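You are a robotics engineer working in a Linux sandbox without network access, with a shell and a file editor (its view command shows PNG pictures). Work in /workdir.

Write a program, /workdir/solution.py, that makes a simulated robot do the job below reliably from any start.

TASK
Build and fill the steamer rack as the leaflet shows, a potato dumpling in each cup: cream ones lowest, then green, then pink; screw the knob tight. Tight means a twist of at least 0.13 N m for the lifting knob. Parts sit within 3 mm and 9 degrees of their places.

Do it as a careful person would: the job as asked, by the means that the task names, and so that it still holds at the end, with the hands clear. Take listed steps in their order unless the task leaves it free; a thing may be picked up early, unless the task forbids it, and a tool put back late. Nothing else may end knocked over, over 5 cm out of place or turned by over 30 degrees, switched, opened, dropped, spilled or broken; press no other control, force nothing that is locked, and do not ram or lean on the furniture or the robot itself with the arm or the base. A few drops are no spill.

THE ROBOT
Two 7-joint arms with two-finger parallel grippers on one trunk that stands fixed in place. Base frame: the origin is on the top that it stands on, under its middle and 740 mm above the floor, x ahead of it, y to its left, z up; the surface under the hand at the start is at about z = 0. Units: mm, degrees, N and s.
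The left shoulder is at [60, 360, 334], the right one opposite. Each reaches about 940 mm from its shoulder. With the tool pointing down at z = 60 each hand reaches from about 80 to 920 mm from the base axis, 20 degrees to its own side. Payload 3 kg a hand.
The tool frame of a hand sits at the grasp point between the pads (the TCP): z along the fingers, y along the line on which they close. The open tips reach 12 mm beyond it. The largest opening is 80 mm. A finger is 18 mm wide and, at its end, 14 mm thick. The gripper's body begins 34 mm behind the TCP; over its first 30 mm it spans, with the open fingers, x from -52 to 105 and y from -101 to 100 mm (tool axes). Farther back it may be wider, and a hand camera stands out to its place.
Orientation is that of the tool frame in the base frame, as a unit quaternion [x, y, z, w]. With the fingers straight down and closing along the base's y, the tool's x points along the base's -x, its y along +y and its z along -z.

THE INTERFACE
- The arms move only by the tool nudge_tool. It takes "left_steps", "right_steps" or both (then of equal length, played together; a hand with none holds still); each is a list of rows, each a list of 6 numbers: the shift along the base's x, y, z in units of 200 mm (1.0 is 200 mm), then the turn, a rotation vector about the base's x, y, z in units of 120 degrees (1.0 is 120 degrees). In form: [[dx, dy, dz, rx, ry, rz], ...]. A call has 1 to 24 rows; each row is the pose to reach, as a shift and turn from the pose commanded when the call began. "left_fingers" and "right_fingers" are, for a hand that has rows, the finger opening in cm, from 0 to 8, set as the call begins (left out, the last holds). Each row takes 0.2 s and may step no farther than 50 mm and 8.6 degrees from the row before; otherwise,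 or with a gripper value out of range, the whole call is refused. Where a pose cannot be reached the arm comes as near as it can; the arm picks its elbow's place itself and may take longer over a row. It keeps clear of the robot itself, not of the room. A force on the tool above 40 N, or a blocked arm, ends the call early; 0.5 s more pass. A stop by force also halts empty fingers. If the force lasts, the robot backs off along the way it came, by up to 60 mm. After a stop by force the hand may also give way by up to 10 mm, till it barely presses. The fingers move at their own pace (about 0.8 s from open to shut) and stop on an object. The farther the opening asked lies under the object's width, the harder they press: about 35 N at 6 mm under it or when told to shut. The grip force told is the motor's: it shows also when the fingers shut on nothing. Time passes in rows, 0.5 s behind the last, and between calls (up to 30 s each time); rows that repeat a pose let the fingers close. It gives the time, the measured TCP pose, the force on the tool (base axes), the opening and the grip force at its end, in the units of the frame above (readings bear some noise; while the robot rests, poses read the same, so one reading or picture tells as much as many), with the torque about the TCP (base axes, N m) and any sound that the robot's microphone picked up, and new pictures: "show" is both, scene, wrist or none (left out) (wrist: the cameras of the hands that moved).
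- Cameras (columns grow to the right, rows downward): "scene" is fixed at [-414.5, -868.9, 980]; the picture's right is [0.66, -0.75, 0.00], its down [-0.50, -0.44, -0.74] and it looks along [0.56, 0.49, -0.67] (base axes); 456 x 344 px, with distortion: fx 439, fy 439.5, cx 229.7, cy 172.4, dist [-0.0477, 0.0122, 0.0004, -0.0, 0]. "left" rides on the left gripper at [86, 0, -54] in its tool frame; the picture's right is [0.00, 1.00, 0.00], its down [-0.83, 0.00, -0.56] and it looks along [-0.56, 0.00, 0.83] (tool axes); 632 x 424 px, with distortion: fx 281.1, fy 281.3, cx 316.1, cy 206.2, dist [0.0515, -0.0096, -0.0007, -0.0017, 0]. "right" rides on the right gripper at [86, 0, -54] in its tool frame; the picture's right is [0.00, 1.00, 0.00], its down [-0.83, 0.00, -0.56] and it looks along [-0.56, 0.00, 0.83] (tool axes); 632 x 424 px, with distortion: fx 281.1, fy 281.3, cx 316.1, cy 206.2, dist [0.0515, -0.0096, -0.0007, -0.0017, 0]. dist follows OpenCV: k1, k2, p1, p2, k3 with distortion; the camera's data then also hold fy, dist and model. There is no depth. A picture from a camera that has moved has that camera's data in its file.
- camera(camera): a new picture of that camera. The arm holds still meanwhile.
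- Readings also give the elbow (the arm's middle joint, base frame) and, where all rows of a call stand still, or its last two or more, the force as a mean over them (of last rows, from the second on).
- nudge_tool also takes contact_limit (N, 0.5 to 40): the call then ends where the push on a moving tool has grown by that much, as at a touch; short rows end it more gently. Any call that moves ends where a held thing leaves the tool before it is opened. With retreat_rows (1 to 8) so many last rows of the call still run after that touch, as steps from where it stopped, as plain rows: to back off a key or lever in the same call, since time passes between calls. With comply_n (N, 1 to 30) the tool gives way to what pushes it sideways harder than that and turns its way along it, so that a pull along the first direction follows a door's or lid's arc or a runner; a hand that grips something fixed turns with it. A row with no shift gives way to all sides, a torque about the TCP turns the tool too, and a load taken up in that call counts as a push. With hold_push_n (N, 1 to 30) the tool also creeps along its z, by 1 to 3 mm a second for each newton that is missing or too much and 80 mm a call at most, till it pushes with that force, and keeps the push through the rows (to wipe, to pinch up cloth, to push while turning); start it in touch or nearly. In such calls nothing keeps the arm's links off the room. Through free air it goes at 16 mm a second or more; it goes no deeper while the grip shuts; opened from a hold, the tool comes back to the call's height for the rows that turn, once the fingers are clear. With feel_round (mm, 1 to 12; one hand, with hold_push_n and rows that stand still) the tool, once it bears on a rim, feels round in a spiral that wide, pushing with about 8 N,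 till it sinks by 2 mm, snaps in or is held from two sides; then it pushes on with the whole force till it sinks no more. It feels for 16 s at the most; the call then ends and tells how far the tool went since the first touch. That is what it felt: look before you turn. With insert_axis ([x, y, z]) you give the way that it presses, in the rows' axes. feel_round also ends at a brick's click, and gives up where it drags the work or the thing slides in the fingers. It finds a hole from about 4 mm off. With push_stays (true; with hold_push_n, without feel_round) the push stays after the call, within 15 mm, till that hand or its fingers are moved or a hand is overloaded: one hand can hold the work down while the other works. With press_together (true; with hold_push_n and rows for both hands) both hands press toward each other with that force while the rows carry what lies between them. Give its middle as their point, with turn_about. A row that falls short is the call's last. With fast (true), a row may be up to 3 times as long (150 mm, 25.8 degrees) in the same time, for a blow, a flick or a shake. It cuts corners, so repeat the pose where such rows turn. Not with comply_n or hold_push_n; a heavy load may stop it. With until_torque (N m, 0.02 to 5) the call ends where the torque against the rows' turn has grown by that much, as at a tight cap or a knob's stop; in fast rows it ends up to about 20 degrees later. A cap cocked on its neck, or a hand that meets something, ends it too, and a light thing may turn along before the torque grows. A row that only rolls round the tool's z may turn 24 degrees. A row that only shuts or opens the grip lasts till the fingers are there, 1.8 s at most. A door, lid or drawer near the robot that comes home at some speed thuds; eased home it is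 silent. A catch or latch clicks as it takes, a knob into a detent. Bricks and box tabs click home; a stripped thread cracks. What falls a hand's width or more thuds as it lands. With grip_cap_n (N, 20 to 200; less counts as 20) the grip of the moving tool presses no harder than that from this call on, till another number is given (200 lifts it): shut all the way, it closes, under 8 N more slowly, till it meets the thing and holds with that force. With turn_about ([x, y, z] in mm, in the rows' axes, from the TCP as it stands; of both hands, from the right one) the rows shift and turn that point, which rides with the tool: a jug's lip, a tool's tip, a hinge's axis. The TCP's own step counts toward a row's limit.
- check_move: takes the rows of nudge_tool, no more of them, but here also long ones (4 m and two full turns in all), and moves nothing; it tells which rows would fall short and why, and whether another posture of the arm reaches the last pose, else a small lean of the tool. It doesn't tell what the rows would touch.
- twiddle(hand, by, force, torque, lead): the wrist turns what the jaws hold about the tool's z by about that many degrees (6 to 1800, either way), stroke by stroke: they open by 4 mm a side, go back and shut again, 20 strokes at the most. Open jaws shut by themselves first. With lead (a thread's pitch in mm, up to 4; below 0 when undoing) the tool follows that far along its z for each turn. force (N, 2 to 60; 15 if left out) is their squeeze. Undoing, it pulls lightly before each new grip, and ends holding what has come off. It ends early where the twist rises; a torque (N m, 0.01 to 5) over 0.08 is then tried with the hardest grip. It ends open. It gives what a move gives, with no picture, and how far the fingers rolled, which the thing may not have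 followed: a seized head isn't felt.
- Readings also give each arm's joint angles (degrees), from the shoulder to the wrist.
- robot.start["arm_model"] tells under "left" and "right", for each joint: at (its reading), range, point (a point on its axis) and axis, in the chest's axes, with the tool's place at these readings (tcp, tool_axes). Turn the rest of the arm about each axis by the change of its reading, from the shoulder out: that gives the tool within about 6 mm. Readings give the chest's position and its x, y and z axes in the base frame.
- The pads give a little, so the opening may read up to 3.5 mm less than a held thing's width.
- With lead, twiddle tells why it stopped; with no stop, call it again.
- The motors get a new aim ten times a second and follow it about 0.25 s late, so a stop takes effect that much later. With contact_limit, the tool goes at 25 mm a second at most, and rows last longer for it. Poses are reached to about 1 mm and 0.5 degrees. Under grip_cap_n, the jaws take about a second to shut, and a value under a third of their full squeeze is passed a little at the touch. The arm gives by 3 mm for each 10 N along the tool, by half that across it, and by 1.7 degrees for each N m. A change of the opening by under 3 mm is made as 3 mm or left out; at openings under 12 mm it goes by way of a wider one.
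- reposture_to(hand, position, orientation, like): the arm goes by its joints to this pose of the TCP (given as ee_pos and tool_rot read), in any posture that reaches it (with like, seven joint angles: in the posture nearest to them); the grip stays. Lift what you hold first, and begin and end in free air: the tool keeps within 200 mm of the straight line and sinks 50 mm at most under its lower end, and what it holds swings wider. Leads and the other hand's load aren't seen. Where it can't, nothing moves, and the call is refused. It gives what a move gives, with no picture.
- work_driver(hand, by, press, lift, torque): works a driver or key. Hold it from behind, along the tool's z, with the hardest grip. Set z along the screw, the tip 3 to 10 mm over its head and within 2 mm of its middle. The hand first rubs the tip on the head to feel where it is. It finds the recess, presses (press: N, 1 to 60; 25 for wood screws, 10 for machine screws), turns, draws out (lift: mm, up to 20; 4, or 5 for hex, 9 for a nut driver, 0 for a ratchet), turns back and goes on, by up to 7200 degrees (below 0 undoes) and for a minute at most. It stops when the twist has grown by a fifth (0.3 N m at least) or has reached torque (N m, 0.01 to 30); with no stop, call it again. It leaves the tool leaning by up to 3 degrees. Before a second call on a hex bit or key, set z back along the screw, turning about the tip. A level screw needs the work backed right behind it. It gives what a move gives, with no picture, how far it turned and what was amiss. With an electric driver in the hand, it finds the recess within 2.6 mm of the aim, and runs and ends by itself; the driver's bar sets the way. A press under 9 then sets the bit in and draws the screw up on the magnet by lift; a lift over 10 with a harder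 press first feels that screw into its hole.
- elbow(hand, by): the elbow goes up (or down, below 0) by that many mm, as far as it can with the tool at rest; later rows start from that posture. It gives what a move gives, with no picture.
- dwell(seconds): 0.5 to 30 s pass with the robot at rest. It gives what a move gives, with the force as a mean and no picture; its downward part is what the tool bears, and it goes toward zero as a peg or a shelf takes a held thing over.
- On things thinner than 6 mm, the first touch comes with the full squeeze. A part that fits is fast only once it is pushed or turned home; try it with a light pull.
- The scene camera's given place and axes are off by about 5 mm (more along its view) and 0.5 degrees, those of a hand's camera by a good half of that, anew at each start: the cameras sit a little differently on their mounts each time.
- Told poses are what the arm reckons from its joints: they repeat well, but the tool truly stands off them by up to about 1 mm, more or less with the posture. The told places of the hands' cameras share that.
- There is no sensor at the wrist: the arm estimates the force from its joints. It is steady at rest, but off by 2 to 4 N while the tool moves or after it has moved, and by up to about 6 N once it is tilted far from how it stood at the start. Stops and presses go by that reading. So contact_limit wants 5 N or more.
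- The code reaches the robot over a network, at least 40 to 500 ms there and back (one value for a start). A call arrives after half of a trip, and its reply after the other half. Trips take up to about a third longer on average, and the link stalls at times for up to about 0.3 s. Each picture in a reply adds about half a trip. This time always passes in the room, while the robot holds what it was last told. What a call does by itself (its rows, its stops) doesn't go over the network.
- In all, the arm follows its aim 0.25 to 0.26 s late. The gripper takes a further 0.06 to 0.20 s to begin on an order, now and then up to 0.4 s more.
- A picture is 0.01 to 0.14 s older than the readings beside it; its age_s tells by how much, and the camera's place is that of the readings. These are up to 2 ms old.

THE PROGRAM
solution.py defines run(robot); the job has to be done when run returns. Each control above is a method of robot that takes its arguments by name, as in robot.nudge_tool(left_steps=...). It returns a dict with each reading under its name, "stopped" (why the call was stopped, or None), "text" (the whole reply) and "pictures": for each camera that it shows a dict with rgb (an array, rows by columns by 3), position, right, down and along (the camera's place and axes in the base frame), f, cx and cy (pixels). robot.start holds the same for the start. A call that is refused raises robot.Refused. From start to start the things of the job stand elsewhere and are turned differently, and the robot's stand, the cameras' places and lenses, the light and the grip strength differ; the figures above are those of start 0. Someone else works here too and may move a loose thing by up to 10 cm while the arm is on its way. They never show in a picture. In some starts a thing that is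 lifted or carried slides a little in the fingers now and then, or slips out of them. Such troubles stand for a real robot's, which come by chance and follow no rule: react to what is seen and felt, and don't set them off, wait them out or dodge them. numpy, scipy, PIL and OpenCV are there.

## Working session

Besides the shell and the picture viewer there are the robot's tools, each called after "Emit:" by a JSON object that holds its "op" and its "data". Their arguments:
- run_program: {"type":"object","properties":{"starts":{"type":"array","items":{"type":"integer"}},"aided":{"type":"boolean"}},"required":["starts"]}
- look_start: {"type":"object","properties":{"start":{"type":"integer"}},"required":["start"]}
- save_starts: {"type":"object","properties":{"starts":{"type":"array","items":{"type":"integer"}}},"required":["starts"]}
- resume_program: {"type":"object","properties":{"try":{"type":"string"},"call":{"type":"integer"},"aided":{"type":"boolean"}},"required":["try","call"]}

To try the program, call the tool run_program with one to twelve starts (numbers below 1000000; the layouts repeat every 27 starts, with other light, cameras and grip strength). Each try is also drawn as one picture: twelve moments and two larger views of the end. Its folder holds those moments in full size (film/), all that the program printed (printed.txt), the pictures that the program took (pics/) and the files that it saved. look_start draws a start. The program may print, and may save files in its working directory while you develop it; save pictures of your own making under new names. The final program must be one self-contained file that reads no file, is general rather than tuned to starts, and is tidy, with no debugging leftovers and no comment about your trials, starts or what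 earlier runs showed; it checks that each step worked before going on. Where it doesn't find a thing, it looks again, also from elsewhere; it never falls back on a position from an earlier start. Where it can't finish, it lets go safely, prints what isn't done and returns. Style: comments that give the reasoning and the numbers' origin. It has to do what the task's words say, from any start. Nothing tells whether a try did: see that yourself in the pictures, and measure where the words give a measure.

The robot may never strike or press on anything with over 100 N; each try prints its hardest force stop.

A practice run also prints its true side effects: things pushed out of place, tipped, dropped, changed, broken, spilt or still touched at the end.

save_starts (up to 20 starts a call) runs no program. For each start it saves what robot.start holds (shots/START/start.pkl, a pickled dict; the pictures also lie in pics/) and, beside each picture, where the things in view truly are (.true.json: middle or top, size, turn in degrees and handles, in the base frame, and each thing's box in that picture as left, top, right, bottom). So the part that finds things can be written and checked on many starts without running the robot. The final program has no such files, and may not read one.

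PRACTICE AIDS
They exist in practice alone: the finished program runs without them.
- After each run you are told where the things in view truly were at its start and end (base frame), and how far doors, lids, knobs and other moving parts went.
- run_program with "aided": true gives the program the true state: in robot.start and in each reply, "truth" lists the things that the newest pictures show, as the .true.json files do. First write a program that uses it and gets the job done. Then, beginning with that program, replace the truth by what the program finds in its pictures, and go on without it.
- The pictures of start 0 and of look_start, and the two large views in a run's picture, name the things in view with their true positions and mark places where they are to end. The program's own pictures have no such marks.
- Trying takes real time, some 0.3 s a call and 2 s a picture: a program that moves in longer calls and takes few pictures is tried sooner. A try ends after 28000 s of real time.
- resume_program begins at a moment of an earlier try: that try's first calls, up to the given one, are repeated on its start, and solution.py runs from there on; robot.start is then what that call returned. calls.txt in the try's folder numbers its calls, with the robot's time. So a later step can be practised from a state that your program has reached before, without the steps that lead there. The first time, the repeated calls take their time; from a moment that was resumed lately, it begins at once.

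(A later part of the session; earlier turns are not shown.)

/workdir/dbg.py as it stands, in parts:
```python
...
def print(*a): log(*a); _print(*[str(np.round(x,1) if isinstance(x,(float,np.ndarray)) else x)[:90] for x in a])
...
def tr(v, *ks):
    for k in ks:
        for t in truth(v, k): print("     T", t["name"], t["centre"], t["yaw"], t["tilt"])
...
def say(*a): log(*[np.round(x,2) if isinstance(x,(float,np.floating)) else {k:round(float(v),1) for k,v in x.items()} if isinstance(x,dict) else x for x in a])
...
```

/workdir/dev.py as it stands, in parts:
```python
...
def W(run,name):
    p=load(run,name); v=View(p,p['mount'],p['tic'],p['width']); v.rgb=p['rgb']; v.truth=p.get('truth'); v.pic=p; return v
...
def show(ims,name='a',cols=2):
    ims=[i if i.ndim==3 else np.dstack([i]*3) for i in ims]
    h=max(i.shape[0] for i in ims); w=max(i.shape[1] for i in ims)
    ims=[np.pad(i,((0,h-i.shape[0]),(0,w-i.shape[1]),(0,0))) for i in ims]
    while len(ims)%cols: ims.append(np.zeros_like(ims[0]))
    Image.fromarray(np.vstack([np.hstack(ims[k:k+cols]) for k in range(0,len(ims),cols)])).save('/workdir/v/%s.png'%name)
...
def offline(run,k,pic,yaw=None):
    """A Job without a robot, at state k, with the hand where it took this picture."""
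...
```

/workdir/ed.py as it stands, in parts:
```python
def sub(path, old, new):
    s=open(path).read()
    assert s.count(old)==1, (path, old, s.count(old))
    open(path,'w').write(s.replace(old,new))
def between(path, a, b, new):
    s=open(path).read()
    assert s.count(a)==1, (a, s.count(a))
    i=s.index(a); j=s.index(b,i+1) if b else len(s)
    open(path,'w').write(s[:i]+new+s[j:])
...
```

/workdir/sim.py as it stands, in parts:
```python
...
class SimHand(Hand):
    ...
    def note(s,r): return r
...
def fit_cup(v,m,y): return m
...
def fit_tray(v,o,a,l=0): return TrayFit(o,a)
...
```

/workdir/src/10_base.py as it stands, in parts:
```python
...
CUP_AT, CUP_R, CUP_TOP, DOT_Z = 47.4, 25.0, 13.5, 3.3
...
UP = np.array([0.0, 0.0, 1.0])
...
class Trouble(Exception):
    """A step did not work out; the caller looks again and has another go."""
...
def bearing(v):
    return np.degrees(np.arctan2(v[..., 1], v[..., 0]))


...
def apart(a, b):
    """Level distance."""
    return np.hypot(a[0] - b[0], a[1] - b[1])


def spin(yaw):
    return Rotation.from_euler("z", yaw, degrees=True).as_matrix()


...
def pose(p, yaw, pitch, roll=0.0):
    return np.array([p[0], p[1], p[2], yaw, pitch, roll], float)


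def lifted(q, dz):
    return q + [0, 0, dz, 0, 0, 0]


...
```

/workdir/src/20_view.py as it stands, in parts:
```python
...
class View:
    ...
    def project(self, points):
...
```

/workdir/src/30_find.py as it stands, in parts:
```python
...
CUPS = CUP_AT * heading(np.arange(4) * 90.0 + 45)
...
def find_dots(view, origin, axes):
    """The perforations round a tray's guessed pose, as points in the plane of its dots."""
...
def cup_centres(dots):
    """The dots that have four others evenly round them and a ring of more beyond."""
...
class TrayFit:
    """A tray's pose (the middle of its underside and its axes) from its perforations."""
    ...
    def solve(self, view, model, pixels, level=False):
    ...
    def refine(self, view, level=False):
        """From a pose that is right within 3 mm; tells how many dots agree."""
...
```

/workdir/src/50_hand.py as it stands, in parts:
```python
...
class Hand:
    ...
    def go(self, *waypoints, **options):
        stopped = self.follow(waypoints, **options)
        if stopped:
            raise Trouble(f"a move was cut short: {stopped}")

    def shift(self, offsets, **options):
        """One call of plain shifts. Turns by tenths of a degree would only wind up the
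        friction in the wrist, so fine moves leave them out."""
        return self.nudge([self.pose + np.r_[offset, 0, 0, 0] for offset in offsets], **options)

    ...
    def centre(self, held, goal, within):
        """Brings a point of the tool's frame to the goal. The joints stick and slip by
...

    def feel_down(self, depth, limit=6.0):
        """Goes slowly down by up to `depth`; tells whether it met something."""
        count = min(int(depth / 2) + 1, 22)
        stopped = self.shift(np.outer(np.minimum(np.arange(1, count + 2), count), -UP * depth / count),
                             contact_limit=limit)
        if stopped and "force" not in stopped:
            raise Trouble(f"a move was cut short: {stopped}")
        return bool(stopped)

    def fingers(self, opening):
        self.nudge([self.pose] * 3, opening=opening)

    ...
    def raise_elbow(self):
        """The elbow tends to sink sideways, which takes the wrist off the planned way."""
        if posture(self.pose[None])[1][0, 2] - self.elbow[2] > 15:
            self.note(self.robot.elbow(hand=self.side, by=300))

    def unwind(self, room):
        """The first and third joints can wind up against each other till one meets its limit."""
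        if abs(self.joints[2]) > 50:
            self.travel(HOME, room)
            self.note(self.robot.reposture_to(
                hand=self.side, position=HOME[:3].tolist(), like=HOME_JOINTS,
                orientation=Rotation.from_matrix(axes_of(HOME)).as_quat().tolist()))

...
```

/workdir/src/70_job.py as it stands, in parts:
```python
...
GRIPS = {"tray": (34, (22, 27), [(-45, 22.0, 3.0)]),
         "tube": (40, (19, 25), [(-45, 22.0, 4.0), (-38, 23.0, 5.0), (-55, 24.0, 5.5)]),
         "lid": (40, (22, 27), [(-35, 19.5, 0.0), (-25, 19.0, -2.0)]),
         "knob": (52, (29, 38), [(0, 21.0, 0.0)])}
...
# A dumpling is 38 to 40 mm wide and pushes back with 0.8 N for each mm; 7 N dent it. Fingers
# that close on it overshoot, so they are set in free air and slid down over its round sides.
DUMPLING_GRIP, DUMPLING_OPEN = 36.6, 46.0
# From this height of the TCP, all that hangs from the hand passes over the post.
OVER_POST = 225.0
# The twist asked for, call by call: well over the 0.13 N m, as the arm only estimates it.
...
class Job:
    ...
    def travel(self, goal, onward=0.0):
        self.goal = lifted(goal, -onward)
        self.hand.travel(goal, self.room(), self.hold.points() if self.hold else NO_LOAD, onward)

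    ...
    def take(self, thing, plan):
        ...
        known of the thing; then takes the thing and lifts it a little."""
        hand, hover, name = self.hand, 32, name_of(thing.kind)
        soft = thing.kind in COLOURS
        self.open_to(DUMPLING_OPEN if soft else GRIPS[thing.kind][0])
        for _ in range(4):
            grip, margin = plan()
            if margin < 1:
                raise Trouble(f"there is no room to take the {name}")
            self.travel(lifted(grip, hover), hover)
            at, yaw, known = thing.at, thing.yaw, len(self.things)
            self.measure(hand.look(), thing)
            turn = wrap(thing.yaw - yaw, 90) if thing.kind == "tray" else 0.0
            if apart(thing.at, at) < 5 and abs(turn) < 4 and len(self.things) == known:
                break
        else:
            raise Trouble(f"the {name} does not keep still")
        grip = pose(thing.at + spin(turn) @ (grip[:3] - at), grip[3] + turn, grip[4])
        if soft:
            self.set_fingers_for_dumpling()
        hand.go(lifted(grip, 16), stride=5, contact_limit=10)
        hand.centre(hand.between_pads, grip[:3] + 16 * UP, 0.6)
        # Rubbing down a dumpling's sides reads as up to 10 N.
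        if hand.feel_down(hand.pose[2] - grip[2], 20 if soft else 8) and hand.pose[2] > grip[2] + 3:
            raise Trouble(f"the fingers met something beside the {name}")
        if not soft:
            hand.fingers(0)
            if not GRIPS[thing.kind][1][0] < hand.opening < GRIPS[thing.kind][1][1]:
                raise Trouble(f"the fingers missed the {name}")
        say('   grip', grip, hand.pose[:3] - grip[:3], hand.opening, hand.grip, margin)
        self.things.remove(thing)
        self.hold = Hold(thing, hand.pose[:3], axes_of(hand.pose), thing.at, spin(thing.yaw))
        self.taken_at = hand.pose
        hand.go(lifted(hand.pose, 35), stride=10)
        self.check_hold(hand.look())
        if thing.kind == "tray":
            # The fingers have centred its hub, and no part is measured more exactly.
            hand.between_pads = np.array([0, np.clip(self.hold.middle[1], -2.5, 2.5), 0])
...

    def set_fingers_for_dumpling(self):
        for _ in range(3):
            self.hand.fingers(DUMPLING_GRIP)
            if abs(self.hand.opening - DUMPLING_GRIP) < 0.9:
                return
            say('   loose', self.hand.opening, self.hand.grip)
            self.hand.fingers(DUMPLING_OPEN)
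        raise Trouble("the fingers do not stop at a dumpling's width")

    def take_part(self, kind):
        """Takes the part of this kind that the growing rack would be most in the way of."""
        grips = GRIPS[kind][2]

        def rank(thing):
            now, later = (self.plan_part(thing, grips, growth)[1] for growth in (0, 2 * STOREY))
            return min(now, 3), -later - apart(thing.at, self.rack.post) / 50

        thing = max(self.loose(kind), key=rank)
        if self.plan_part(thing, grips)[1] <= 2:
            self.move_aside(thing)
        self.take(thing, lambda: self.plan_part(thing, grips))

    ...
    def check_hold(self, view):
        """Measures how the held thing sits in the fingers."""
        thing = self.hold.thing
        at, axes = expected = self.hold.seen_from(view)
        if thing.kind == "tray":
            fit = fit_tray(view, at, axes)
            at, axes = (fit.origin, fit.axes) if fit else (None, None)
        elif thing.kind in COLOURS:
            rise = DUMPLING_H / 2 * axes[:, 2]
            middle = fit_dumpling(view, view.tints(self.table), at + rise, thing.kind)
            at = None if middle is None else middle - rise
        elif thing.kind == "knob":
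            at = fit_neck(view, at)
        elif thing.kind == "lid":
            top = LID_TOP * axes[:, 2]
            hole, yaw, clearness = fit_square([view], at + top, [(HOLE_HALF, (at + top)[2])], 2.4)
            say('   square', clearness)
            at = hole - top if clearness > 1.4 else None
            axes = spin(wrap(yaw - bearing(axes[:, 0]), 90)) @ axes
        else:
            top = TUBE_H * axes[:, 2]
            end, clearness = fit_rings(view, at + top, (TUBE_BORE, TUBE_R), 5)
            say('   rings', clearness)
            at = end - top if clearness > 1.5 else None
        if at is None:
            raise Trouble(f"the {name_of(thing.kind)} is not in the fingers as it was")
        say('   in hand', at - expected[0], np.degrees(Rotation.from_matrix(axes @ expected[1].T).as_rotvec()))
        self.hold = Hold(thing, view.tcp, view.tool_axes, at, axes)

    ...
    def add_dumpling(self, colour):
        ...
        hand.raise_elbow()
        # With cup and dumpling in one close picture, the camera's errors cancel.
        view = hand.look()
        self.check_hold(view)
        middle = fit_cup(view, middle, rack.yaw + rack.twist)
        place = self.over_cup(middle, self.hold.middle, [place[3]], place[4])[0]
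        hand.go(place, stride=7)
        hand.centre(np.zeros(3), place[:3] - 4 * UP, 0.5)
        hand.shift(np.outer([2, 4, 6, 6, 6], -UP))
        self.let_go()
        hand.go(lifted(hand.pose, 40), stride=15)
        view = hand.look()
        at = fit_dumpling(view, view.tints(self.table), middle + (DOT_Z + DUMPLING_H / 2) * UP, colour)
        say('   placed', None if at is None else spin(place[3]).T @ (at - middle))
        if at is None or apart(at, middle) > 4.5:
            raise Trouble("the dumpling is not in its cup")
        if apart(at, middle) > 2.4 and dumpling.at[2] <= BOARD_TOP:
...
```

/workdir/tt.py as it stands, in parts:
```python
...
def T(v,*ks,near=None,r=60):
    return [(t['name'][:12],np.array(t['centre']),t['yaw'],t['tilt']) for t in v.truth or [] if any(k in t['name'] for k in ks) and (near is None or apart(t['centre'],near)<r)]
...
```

```bash
cd /workdir; cat ex21.py; cat ed.py; cat dev.py; cat tt.py; cat lg.sh; ls; ls runs 2>/dev/null | tail -5
```

```text
def run(robot):
    robot=Counted(robot); rng=np.random.default_rng(int(abs(robot.start['left_ee_pos'][0])*10))
    job=Job(robot); H=job.hand
    job.left.go(pose([380, 480, 500], 0, 0)); views=job.survey(); job.calibrate()
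    for v in views: v.remount(H.mount)
    job.take_stock(views)
    try: job.take_part('tray'); job.free_hand()
    except Trouble as e: log('trouble',e); job.free_hand()
    log('bias',H.between_pads)
    def true(v,p):
        t=min([t for t in v.truth if 'dumpling' in t['name']],key=lambda t:np.linalg.norm(np.array(t['centre'])-p)); return np.array(t['centre']),t['tilt'],t['yaw']
    def tru(p):
        class V: truth=robot.camera(camera='right')['truth']
        return true(V,p)
    def look():
        r=robot.camera(camera='right'); v=View(r['pictures']['right'],H.mount,H.tool_in_camera,H.opening); v.truth=r['truth']; return v
    D=sorted([t for t in job.things if t.kind in COLOURS],key=lambda t:-apart(t.at,SHOULDER))
    n=0
    for d in D:
        home=d.at.copy()
        for trial in range(8):
          if n>=64: break
          try:
            T,deeper=[(37,4.5),(36,4.5),(37,4.5),(37,0.0)][n%4]
            pitch=rng.choice([-45,-35,-25,-15]); job.open_to(46)
            g,m=job.plan_grip(d,pitch)
            if m<3: pitch=-25; g,m=job.plan_grip(d,pitch)
            if m<3: break
            g2=poses_for(d.at+14.5*UP,dumpling_in_hand(pitch),[g[3]+rng.uniform(-18,18)],pitch)
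            if best_of(g2,job.room(d),hand_points(46),50)[1]>2: g=g2[0]
            job.travel(lifted(g,32),32)
            v=look(); at=d.at; job.measure(v,d); c,tilt0,yaw0=true(v,d.at+14.5*UP)
            if apart(d.at,home)>12 or tilt0>8 or d.at[2]!=BOARD_TOP: log('gone',d.kind,tilt0); break
            g=lifted(g,-deeper); g[:3]+=d.at-at; n+=1
            H.fingers(T); w0=H.opening; top=16+deeper
            H.go(lifted(g,top),stride=5); H.centre(H.between_pads,g[:3]+top*UP,0.6)
            tr=[]; stops=0
            for z,rows in ((top-7,4),(top-11,6),(top-15,6),(0,6)):
                dz=H.pose[2]-g[2]-z
                s=H.shift(np.outer(np.arange(1,rows+1),-UP*dz/rows),contact_limit=20); stops+=bool(s)
                tr+=[H.opening,H.grip]
            for _ in range(2): H.note(robot.dwell(seconds=0.5)); tr+=[H.opening,H.grip]
            off=axes_of(H.pose).T@(d.at+14.5*UP-H.pose[:3]); p0=H.pose[:3].copy()
            s1=H.follow([lifted(H.pose,35)],stride=10); tr+=[H.opening,H.grip]
            c1,tilt1,_=tru(H.pose[:3]); r1=c1-H.pose[:3]-(c-p0); r2=r1; s2=None; tilt2=tilt1
            if r1[2]>-20:
                q=H.pose.copy(); s2=H.follow([lifted(q,70),lifted(q,70)+[30,-30,0,25,0,0],lifted(q,70),q],stride=28)
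                c2,tilt2,_=tru(H.pose[:3]); r2=c2-H.pose[:3]-(c-p0)
            tr+=[H.opening,H.grip]; r3=np.zeros(3); tilt3=0
            if r2[2]>-20:
                e=lifted(g,3.5+deeper); e[:3]-=d.at-home; H.follow([e],stride=10); c2=c2+H.pose[:3]-q[:3]
            H.fingers(46); H.go(lifted(H.pose,30))
            c3,tilt3,_=tru(home+14.5*UP)
            if r2[2]>-20: r3=c3-c2
            log('T',T,deeper,pitch,round(wrap(g[3]-yaw0,36),1),*(off-H.between_pads).round(1),w0,stops,int(bool(s1)),int(bool(s2)),*tr,*r1.round(1),tilt1,*r2.round(1),tilt2,*r3.round(1),tilt3)
            if r2[2]>-20: d.at=home.copy()
          except Trouble as e:
            log('trouble',e); H.fingers(46); H.follow([lifted(H.pose,50)]); break
def sub(path, old, new):
    s=open(path).read()
    assert s.count(old)==1, (path, old, s.count(old))
    open(path,'w').write(s.replace(old,new))
def between(path, a, b, new):
    s=open(path).read()
    assert s.count(a)==1, (a, s.count(a))
    i=s.index(a); j=s.index(b,i+1) if b else len(s)
    open(path,'w').write(s[:i]+new+s[j:])
B,V,F,R,H,P,J=['/workdir/src/'+n+'.py' for n in ('10_base','20_view','30_find','40_room','50_hand','60_parts','70_job')]
import glob, pickle, os, sys
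from tools import load, save, plane
exec(''.join(open(f).read() for f in sorted(glob.glob('/workdir/src/[0-9]*.py'))))
np.set_printoptions(suppress=True,precision=2,linewidth=170)
_s=pickle.load(open('/workdir/shots/0/start.pkl','rb')); _p=_s['pictures']['right']; _A=camera_axes(_p)
TIC=(_A.T@(np.array(_s['right_ee_pos'])-_p['position']),_A.T@Rotation.from_quat(_s['right_tool_rot']).as_matrix())
def V(run,name,mount=np.zeros(6)):
    p=load(run,name); v=View(p,mount,TIC,p['width']); v.rgb=p['rgb']; v.truth=p.get('truth'); v.pic=p; return v
R7=['007_start%d'%s for s in (29,34,39,44,49)]
def u8(a,lo,hi): return (np.clip((np.nan_to_num(a)-lo)/(hi-lo),0,1)*255).astype(np.uint8)
def W(run,name):
    p=load(run,name); v=View(p,p['mount'],p['tic'],p['width']); v.rgb=p['rgb']; v.truth=p.get('truth'); v.pic=p; return v
from PIL import Image
def show(ims,name='a',cols=2):
    ims=[i if i.ndim==3 else np.dstack([i]*3) for i in ims]
    h=max(i.shape[0] for i in ims); w=max(i.shape[1] for i in ims)
    ims=[np.pad(i,((0,h-i.shape[0]),(0,w-i.shape[1]),(0,0))) for i in ims]
    while len(ims)%cols: ims.append(np.zeros_like(ims[0]))
    Image.fromarray(np.vstack([np.hstack(ims[k:k+cols]) for k in range(0,len(ims),cols)])).save('/workdir/v/%s.png'%name)
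def crop(v,p,half=60,z=3):
    c=v.project(p); M=np.array([[z,0,-z*(c[0]-half)],[0,z,-z*(c[1]-half)]],float)
    return cv2.warpAffine(v.rgb,M,(2*half*z,2*half*z),flags=cv2.INTER_CUBIC)
say=print
def offline(run,k,pic,yaw=None):
    """A Job without a robot, at state k, with the hand where it took this picture."""
    st=pickle.load(open('/workdir/runs/%s/state%02d.pkl'%(run,k),'rb')); job=Job.__new__(Job)
    job.table,job.leaflet,job.board=st['table'],st['leaflet'],st['board']; job.shunned=[]; job.rack_in_doubt=False; job.hold=None
    job.things=[Thing(**t) for t in st['things']]; job.rack=Rack(); job.rack.__dict__.update(st['rack'])
    h=job.hand=Hand.__new__(Hand); h.mount,h.tool_in_camera=st['mount'],st['tic']; v=W(run,pic)
    h.pose=pose_from(v.tcp,v.tool_axes,st['yaw'] if yaw is None else yaw); h.opening=v.pic['width']
    return job
from dev import *
def T(v,*ks,near=None,r=60):
    return [(t['name'][:12],np.array(t['centre']),t['yaw'],t['tilt']) for t in v.truth or [] if any(k in t['name'] for k in ks) and (near is None or apart(t['centre'],near)<r)]
def arm(run,a,b):
    x=np.loadtxt('runs/%s/arm.txt'%run); print(x[(x[:,0]>=a)&(x[:,0]<=b)][:,[0,1,2,3,4,19,20,21,22,23]].round(1))
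#!/bin/bash
# lg.sh RUN [width]: condensed log
f=runs/$1/log.txt; [ -f $f ] || f=runs/$1/printed.txt
grep -v "{'taken'\|{\"right joints\|{\"left joints" $f | sed "s/; the commanded pose.*//; s/  */ /g" | cut -c1-${2:-150}
__pycache__
cal5.pkl
dbg.py
dev.py
ed.py
ex1.py
ex10.py
ex11.py
ex12.py
ex13.py
ex14.py
ex15.py
ex16.py
ex17.py
ex18.py
ex19.py
ex2.py
ex20.py
ex21.py
ex3.py
ex4.py
ex5.py
ex6.py
ex7.py
ex8.py
ex9.py
ex_res.py
fit1.py
fit2.py
kin.py
lay.py
lg.sh
lib0.py
mk.sh
pics
res.sh
runs
s0.txt
s1.txt
s2.txt
shots
sim.py
simdbg.py
simdraw.py
solution.py
src
src_032
start0
t1.py
t10.py
t11.py
t2.py
t20.py
t21.py
t22.py
t23.py
t24.py
t25.py
t26.py
t27.py
t28.py
t29.py
t3.py
t30.py
t31.py
t32.py
t33.py
t4.py
t5.py
t6.py
t7.py
t8.py
t9.py
tools.py
tt.py
v
041_start59
041_start60
041_start64
041_start80
041_start88
```

```bash
cd /workdir; cp -r src src_036; cat > e1.py <<'EOF'
from ed import *
sub(J,'''# that close on it overshoot, so they are set in free air and slid down over its round sides.
DUMPLING_GRIP, DUMPLING_OPEN = 36.6, 46.0
''','''# that close on it overshoot, so they are set in free air and slid down over its round sides.
# The widest opening that presses with twice its weight is the one to carry it with.
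DUMPLING_GRIPS, DUMPLING_OPEN, DUMPLING_SQUEEZE = (37, 36, 35), 46, 0.75
''')
between(J,'''        if soft:
            self.set_fingers_for_dumpling()''','''        say('   grip', grip''','''        if soft:
            self.wedge(grip)
        else:
            self.pinch(grip, thing.kind)
''')
between(J,'''    def set_fingers_for_dumpling(self):''','''    def take_part(''','''    def line_up(self, grip):
        """Comes down till the fingertips are just above the thing, and evenly on its two sides."""
        self.hand.go(lifted(grip, 16), stride=5, contact_limit=10)
        self.hand.centre(self.hand.between_pads, grip[:3] + 16 * UP, 0.6)

    def pinch(self, grip, kind):
        hand, (narrowest, widest) = self.hand, GRIPS[kind][1]
        self.line_up(grip)
        if hand.feel_down(hand.pose[2] - grip[2], 8) and hand.pose[2] > grip[2] + 3:
            raise Trouble(f"the fingers met something beside the {kind}")
        hand.fingers(0)
        if not narrowest < hand.opening < widest:
            raise Trouble(f"the fingers missed the {kind}")

    def wedge(self, grip):
        """Slides the fingers over a dumpling, slowly, since a jolt sets off the gripper's squeeze."""
        hand = self.hand
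        for opening in DUMPLING_GRIPS:
            hand.fingers(opening)
            self.line_up(grip)
            # The rubbing reads as a push of 10 N, and now and then of enough to end the call.
            for _ in range(3):
                if not hand.feel_down(hand.pose[2] - grip[2], 20, 0.7) or hand.pose[2] < grip[2] + 1:
                    break
            else:
                raise Trouble("the fingers met something beside the dumpling")
            if hand.steady_grip() > DUMPLING_SQUEEZE:
                return
            say('   loose', opening, hand.opening, hand.grip)
            hand.fingers(DUMPLING_OPEN)
            hand.go(lifted(grip, 18), stride=6)
        raise Trouble("the fingers do not press on the dumpling")

''')
sub(J,'''            self.travel(lifted(grip, hover), hover)
''','''            self.travel(lifted(grip, hover), hover)
''')
sub(J,'''            at = None if middle is None else middle - rise
''','''            at = middle - rise if middle is not None and apart(middle - rise, at) < 6 else None
''')
sub(J,'''        hand.shift(np.outer([2, 4, 6, 6, 6], -UP))''','''        hand.shift(np.outer([2, 4, 6, 6.8, 6.8, 6.8], -UP))''')
between(H,'''    def feel_down(''','''    def fingers(''','''    def feel_down(self, depth, limit=6.0, stride=2.0):
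        """Goes slowly down by up to `depth`; tells whether it met something."""
        count = min(int(abs(depth) / stride) + 1, 23)
        stopped = self.shift(np.outer(np.minimum(np.arange(1, count + 2), count), -UP * depth / count),
                             contact_limit=limit)
        if stopped and "force" not in stopped and "held" not in stopped:
            raise Trouble(f"a move was cut short: {stopped}")
        return bool(stopped)

    def steady_grip(self):
        """The grip force once the fingers have settled; a single reading scatters by 0.4 N."""
        self.robot.dwell(seconds=0.5)
        return np.mean([self.note(self.robot.dwell(seconds=0.5))[self.side + "_grasp_force"]
                        for _ in range(4)])

''')
sub(H,"self.elbow[2] > 15:","self.elbow[2] > 7:")
sub(H,"abs(self.joints[2]) > 50","abs(self.joints[2]) > 35")
EOF
python e1.py; grep -h "held thing\|left the" runs/041_start5*/log.txt | cut -c1-260 | sed 's/^ *! [0-9]* [a-z_]* [0-9.]* //' | sort | uniq -c | sort -rn | head -5; grep -h '^  !' runs/041_start*/log.txt | sed 's/^ *! [0-9]* \([a-z_]*\) [0-9.]* /\1 /; s/[0-9][0-9.]*/N/g' | cut -c1-200 | sort | uniq -c | sort -rn | head -12
```

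```text
      4 {'stopped': 'stopped in row 1 (right hand): the held thing left the tool; the commanded pose is now the measured one'}
      1 {'stopped': 'stopped in row 6 (right hand): the held thing left the tool; the commanded pose is now the measured one'}
      1 {'stopped': 'stopped in row 3 (right hand): the held thing left the tool; the commanded pose is now the measured one'}
    239 nudge_tool {'hardest press of base, trunk or arm so far': 'N N'}
     40 dwell {'hardest press of base, trunk or arm so far': 'N N'}
     14 nudge_tool {'stopped': 'stopped in row N (right hand): the held thing left the tool; the commanded pose is now the measured one'}
      5 elbow {'hardest press of base, trunk or arm so far': 'N N'}
      1 nudge_tool {'stopped': 'stopped in row N (right hand): the held thing left the tool; the commanded pose is now the measured one', 'hardest press of base, trunk or arm so far': 'N N'}
      1 nudge_tool {'stopped': 'stopped in row N (right hand): the force on the tool passed its limit at N N (the readings are from after the stop); the commanded pose is now the measured one'}
      1 nudge_tool {'stopped': 'stopped in row N (right hand): the arm was blocked (forearm on something outside); the commanded pose is now the measured one', 'the right forearm leant on something, up to N N
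      1 nudge_tool {'heard': 'thud', 'hardest press of base, trunk or arm so far': 'N N'}
```

```bash
cd /workdir; ./lg.sh 036_start88 130 | grep -n -B12 -A12 "Looking" | head -90
```

```text
164- in hand [ 0.3 -0.17 0. ] [0. 0. 0.]
165- in hand [-0.17 0.03 0. ] [0. 0. 0.]
166- NO DOTS
167- in hand [-0.02 0.02 0. ] [0. 0. 0.]
168- low dots 3 [-0.4 0.18 0. ]
169- placed [-2.02 0.13 17.8 ]
170- cup green 1.12
171- cup green 1.8
172- cup green 1.16
173- cup green 1.49
174-# 13 tray call 416 pic 90 t 628.6 cpu 68
175- post [0.1 0.1 0. ] 0.39
176:Looking again: the tray is not where it was
177-# 14 tray call 430 pic 94 t 642.9 cpu 70
178- post [-0.1 0.2 0. ] 0.04
179- cup green 1.19
180- cup green 2.42
181- cup green 1.29
182- cup green 1.56
183-# 15 tray call 454 pic 102 t 671.6 cpu 76
184- post [0. 0. 0.] -0.26
185- seen tray [243.81 186.71 -0.16] [-0.12 -0.96 -0.16] 27.67
186- seen tray [243.69 186.6 -0.16] [-0.12 -0.11 -0.16] 27.68
187- grip [246.35 187.99 22. 27.68 -45. 0. ] [ 0.05 0.31 -0.2 ] 24.3 30.8 11.0
188- in hand [ 0.56 -0.01 0.76] [0.05 0.06 0.01]
--
209- stud [array([ -0.08, -0.24, 189. ])] [ 0.09 0.5 176.85]
210- rings 2.3
211- in hand [ 0.03 0.18 -0.75] [0. 0. 0.]
212- wiggled None [ 0.37 0.15 167.18] [ 3.6 -1.1 1. ]
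213- lowered None [ 0.41 0.17 134.58] [ 6.3 -0.4 -0.8]
214- contrasts [2.89 2. ] 20.17
215-# 17 pink call 523 pic 118 t 767.1 cpu 82
216- margins [7.82 7.79 7.49 7.51]
217- plan 0 [ 389.58 -483.87 10. ] [ 388.99 -483.97 33.06 10. -25. 0. ] [ 420.69 -191.75 156.18 55. -25. 0. ]
218- seen pink [ 390.26 -483.73 10. ] [0.68 0.14 0. ] 0.0
219- grip [ 389.67 -483.83 33.06 10. -25. 0. ] [ 0.43 0.13 -0.16] 36.6 7.7 8.38
220- in hand [-12.12 -2.37 -0. ] [0. 0. 0.]
221:Looking again: the pink dumpling is not in the fingers as it was
222-# 18 pink call 536 pic 121 t 793.9 cpu 88
223- post [0.1 0.1 0. ] -0.12
224-# 19 pink call 559 pic 129 t 818.1 cpu 94
225- margins [7.56 7.79 7.71 7.5 ]
226- plan 3 [ 332.01 -403.8 10. ] [ 331.58 -403.37 33.06 -45. -25. 0. ] [ 443.99 -254.13 156.18 10. -25. 0. ]
227- seen pink [ 332.41 -403.9 10. ] [ 0.4 -0.11 0. ] 0.0
228- grip [ 331.98 -403.48 33.06 -45. -25. 0. ] [ 0.02 0.28 -0.06] 36.8 2.3 8.38
229- in hand [-0.14 -0.33 0. ] [0. 0. 0.]
230- in hand [ 0.03 -0.06 0. ] [0. 0. 0.]
231- dots [-0.63 0.4 3.3 ]
232- in hand [-0.04 0.02 0. ] [0. 0. 0.]
233- low dots 8 [-0.13 -0.13 0. ]
--
241- in hand [0.63 0.2 0. ] [0. 0. 0.]
242- dots [-0.57 0.22 3.3 ]
243- in hand [0.13 0.01 0. ] [0. 0. 0.]
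244- low dots 8 [-0.02 -0.04 0. ]
245- placed [ 0.28 1.88 17.8 ]
246-# 21 pink call 602 pic 139 t 886.4 cpu 103
247- margins [7.53 7.45]
248- plan 1 [ 390.62 -484.55 10. ] [ 390.03 -484.66 33.06 10. -25. 0. ] [ 358.65 -215.11 156.18 115. -25. 0. ]
249- seen pink [ 391.08 -484.39 10. ] [0.46 0.16 0. ] 0.0
250- grip [ 390.48 -484.5 33.06 10. -25. 0. ] [-0.08 1. 0.34] 37.0 0.9 8.38
251- in hand [0.27 0.54 0. ] [0. 0. 0.]
252- ! 613 nudge_tool 905.5 {'heard': 'thud'}
253:Looking again: the pink dumpling is not in the fingers as it was
254-# 22 pink call 615 pic 142 t 908.3 cpu 107
255- post [0. 0. 0.] -0.18
256- cup pink 1.45
257- cup pink 2.59
258-# 23 pink call 638 pic 150 t 933.5 cpu 112
259- margins [7.64 7.23]
260- plan 2 [ 301.44 -422.05 10. ] [ 300.84 -421.95 33.06 -10. -25. 0. ] [ 381.46 -276.74 156.18 -75. -25. 0. ]
261- seen pink [ 302.38 -422.16 10. ] [ 0.95 -0.11 0. ] 0.0
262- grip [ 301.79 -422.06 33.06 -10. -25. 0. ] [ 0.51 0.06 -0.86] 37.0 1.5 7.94
263- in hand [ 0.16 -0.47 0. ] [0. 0. 0.]
264- in hand [-0.02 -0.09 0. ] [0. 0. 0.]
265- dots [-0.33 0.39 3.3 ]
--
280- cup pink 0.94
281- cup pink 1.56
282- cup pink 2.15
283- cup pink 2.6
284-# 25 lid call 682 pic 161 t 997.9 cpu 118
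285- post [0. 0.1 0. ] 0.06
286- seen lid [463.22 163.12 12. ] [ 1.15 -0.85 12. ] 19.2
287- grip [463.22 163.12 19.5 80. -35. 0. ] [-0.22 -0.12 -0.3 ] 24.2 30.8 11.0
288- square 3.28
289- in hand [0.45 0.15 0. ] [0. 0. 0.17]
290- lowest [ 400.83 -234.47 181.2 80.55 -34.87 0.09] 0
291- ! 703 nudge_tool 1022.1 {'stopped': 'stopped in row 7 (right hand): the held thing left the tool
```

```bash
cd /workdir; cat > t34.py <<'EOF'
from tt import *
v=W('036_start88','094'); print(T(v,'tray'))
job=offline('036_start88',13,'094'); tr=[t for t in job.things if t.kind=='tray'][0]; print(tr.at,tr.yaw, job.hand.pose)
dots=find_dots(v,tr.at,np.eye(3)); c=cup_centres(dots); print(len(dots),c, c-tr.at)
f=TrayFit(tr.at,spin(27.67)); print(f.refine(v,True), f.origin,f.yaw)
print(fit_tray(v,tr.at,np.eye(3)), fit_tray(v,tr.at,np.eye(3),10))
im=v.rgb.copy()
for p in v.project(dots): cv2.circle(im,tuple(p.round().astype(int)),1,(255,0,0),-1)
show([cv2.resize(im,None,fx=1.5,fy=1.5)],cols=1)
EOF
python t34.py
```

```text
[('steamer tray', array([ 402., -234.,   79.]), -160.0, 0), ('steamer tray', array([ 402., -234.,   33.]), -164.0, 0)]
[243.59 188.27   0.  ] 0.0 [245.96 188.89  53.78   0.04 -44.94   0.07]
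66 [[198.5  200.7    3.3 ]
 [216.16 134.33   3.3 ]] [[-45.09  12.43   3.3 ]
 [-27.43 -53.94   3.3 ]]
39 [243.76 186.58   0.01] 27.654905683762074
None None
```

View /workdir/v/a.png

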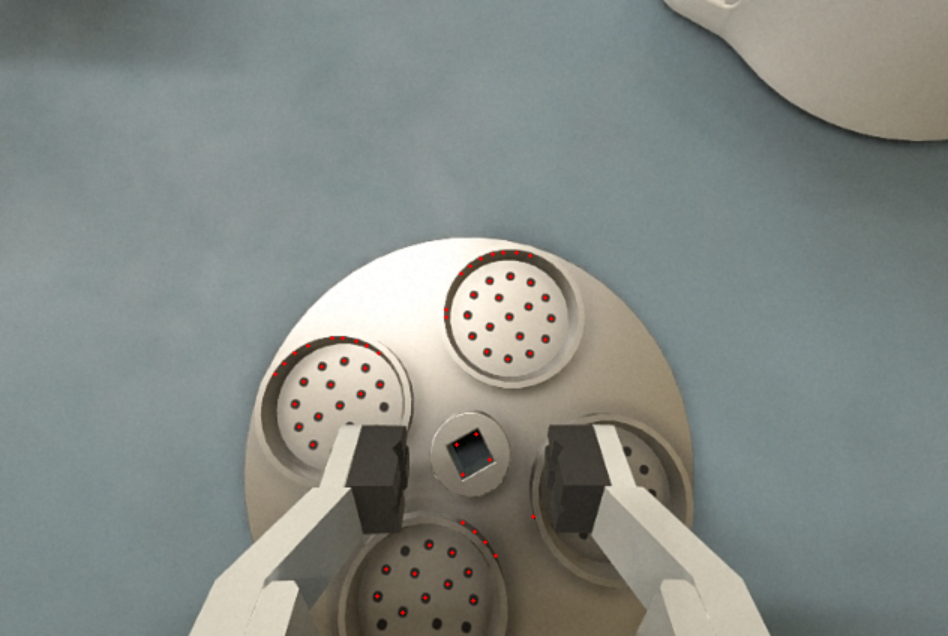

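```bash
cd /workdir; cat > e2.py <<'EOF'
from ed import *
between(F,'''def fit_tray(view''','''def fit_cup(''','''def fit_tray(view, origin, axes, least=24):
    """The tray within some 20 mm and 20 degrees of tilt of this pose, or None.
    One empty cup has to show whole, and at least so many dots in all."""
    dots = find_dots(view, origin, axes)
    likely = [centre for centre in cup_centres(dots)
              if abs(np.hypot(*((centre - origin) @ axes)[:2]) - CUP_AT) < 24][:5]
    # A dot near a cup's rim may pass for a cup's middle, so fewer of them are tried too.
    for centres in (np.array(some) for count in (4, 3, 2, 1) for some in combinations(likely, count)):
        # A cup's four inner dots lie along the tray's axes; the tray looks the same every 90 degrees.
        inner = dots[cKDTree(dots).query(centres, 5)[1][:, 1:]] - centres[:, None]
        turn = spin(np.angle(np.exp(4j * np.radians(bearing(inner @ axes))).sum(), deg=True) / 4)
        which = cKDTree(CUPS @ turn.T).query((centres - origin) @ axes)[1]
        if len(set(which)) < len(which):
            continue
        model = CUPS[which] + DOT_Z * UP
        tray = TrayFit(np.mean(centres - model @ (axes @ turn).T, axis=0), axes @ turn)
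        if len(centres) > 1:
            tray.solve(view, model, view.project(centres))
        if tray.refine(view, level=len(centres) < 2) >= least:
            return tray
    return None


''')
EOF
python e2.py; python t34.py | tail -1
```

```text
<dev.TrayFit object at 0x7f9240fd4cd0> <dev.TrayFit object at 0x7f9241576ea0>
```

```bash
cd /workdir; ./lg.sh 036_start88 110 | tail -42; ./lg.sh 036_start90 110 | tail -22
```

```text
 lid [-10.89 -5.43 18.54] 1.27
# 29 lid call 770 pic 186 t 1101.9 cpu 134
 post [ 0.1 -0.1 0. ] 0.0
 seen lid [458. 164.92 12. ] [ 0.65 -0.5 12. ] 19.6
 grip [458. 164.92 19.5 65. -35. 0. ] [-0.4 -0.12 0.5 ] 24.0 31.1 11.0
 square 3.11
 in hand [0.45 0.45 0. ] [-0. -0. -1.22]
 lowest [ 401. -233.35 182. -23.96 -34.86 0.23] 0
 square 3.25
 in hand [0. 0. 0.] [ 0. -0. 0.84]
 square 3.84
 in hand [0. 0. 0.] [-0. 0. -1.12]
 stud [array([ -0.29, -0.09, 189. ])] [ -0.2 0.09 176.49]
 square 3.07
 in hand [0. 0.15 0. ] [-0. 0. -1.16]
 wiggled None [ 0.56 0.06 168.6 ] [ 2.1 -0.3 0.6]
 lowered None [ 0.51 0.23 162.8 ] [ 0.8 -2.9 0.9]
 lid [-0.68 -0.04 3. ] 1.78
# 30 knob call 804 pic 195 t 1146.2 cpu 136
Looking again: the knob is not where it was
# 31 knob call 809 pic 196 t 1152.8 cpu 136
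 post [0.1 0. 0. ] 0.59
 gap [ 5.86 9.59 9.49 -3.53 9.64 5.44 5.5 3.1 10.7 10.6 ] -0.09
# 32 knob call 834 pic 204 t 1183.2 cpu 142
 seen knob [ 573.15 -496.15 0. ] [ 3.44 -0.7 0. ] 0.0
 grip [ 573.15 -496.15 21. 35. 0. 0. ] [-0.65 0.55 0.2 ] 34.7 31.2 11.0
 in hand [0. 0.38 0. ] [0. 0. 0.]
 knob [ 0.95 -0.23 187.9 ]
 ! 854 nudge_tool 1213.0 {'stopped': 'stopped in row 3 (right hand): it sank and bears again, or is held from 
 felt [ 0.95 -0.73 182. ]
# 33 twist call 855 pic 206 t 1214.4 cpu 142
 gap [3.47 3.87 4.24 5.01 5.75 4.36 4.74 5.1 5.4 5.66] 0.95
 lid [ 0. -0.45 165. ] 1.79
 twiddled [ 1.2 0.63 198.7 -50.56 -0.34 0.98] None 1000.0 7
 lid [ 0. 1.05 165. ] 1.79
 twiddled [ 1.4 -0.42 195.5 -50.41 -0.35 0.47] None 1000.0 7
 lid [ 0. 0. 165.] 1.72
 ! 887 twiddle 1410.2 {'stopped': 'the twist at the wrist rose to the torque asked for'}
 twiddled [ 1.2 -0.52 194.6 69.63 0.74 0.46] the twist at the wrist rose to the torque asked for 199.0 4
 ! 888 twiddle 1423.0 {'stopped': 'the twist at the wrist rose to the torque asked for'}
 last the twist at the wrist rose to the torque asked for 0.0 2
 gap [-3.43 -3.2 -3.04 -2.85 -2.46 -2.62 -2.45 -2.24 -1.95 -1.69] 0.9
 square 2.82
 in hand [0. 0.15 0. ] [ 0. 0. -0.02]
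 wiggled None [ -0.2 0. 168.5] [ 4. -4.2 0. ]
 lowered None [ 0.53 0.24 163.1 ] [ 3.1 -1.8 -0.9]
 lid [-0.45 0.38 3.68] 1.68
# 24 knob call 685 pic 158 t 1043.7 cpu 114
 seen knob [464.94 -17.5 0. ] [1.07 2.15 0. ] 0.0
 grip [464.94 -17.5 21. 70. 0. 0. ] [ 0.26 -0.2 0.4 ] 35.2 28.9 11.0
 in hand [-0.79 -0.98 0. ] [0. 0. 0.]
 knob [ -0.27 -0.69 181.81]
# 25 twist call 702 pic 160 t 1070.5 cpu 114
 gap [5.07 5.48 6.51 7.02 7.4 4.83 5.37 5.84 6.11 6.42] 0.86
 lid [ -0.37 0.04 165.51] 1.8
 twiddled [ 0.96 -1.01 197.2 -50.16 -0.06 -0.15] None 1000.0 7
 lid [ -0.08 0.34 164.65] 1.67
 twiddled [ 0.84 -0.65 195.2 -51.59 0.05 -0.1 ] None 1000.0 7
 lid [ 0.13 -0.08 164.31] 1.64
 ! 722 twiddle 1255.0 {'stopped': 'the twist at the wrist rose to the torque asked for'}
 twiddled [ 1.11 -0.57 195.1 63.91 0.04 -0.16] the twist at the wrist rose to the torque asked for 199.0 4
 ! 723 twiddle 1267.3 {'stopped': 'the twist at the wrist rose to the torque asked for'}
 last the twist at the wrist rose to the torque asked for 1.0 2
 gap [-1.82 -1.38 -1.13 -0.85 -0.53 -2.05 -1.89 -1.6 -1.33 -1.07] 0.93
```

```bash
cd /workdir; cat > t35.py <<'EOF'
from tt import *
ims=[]
for run,n in (('036_start88','196'),('036_start88','205'),('036_start88','206'),('036_start88','207')):
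    v=W(run,n); print(T(v,'knob'), v.tcp); ims.append(v.rgb)
show(ims)
print([(t.kind,t.at) for t in offline('036_start88',30,'196').things])
print([t for t in v.truth if 'knob' in t['name']])
EOF
python t35.py | cut -c1-400
```

```text
[] [ 565.73 -482.6    53.3 ]
[] [ 569.   -494.53   52.76]
[] [ 572.05 -494.84   55.62]
[] [ 399.09 -278.77  247.85]
[('knob', array([ 565.46, -482.97,    0.  ]))]
[]
```

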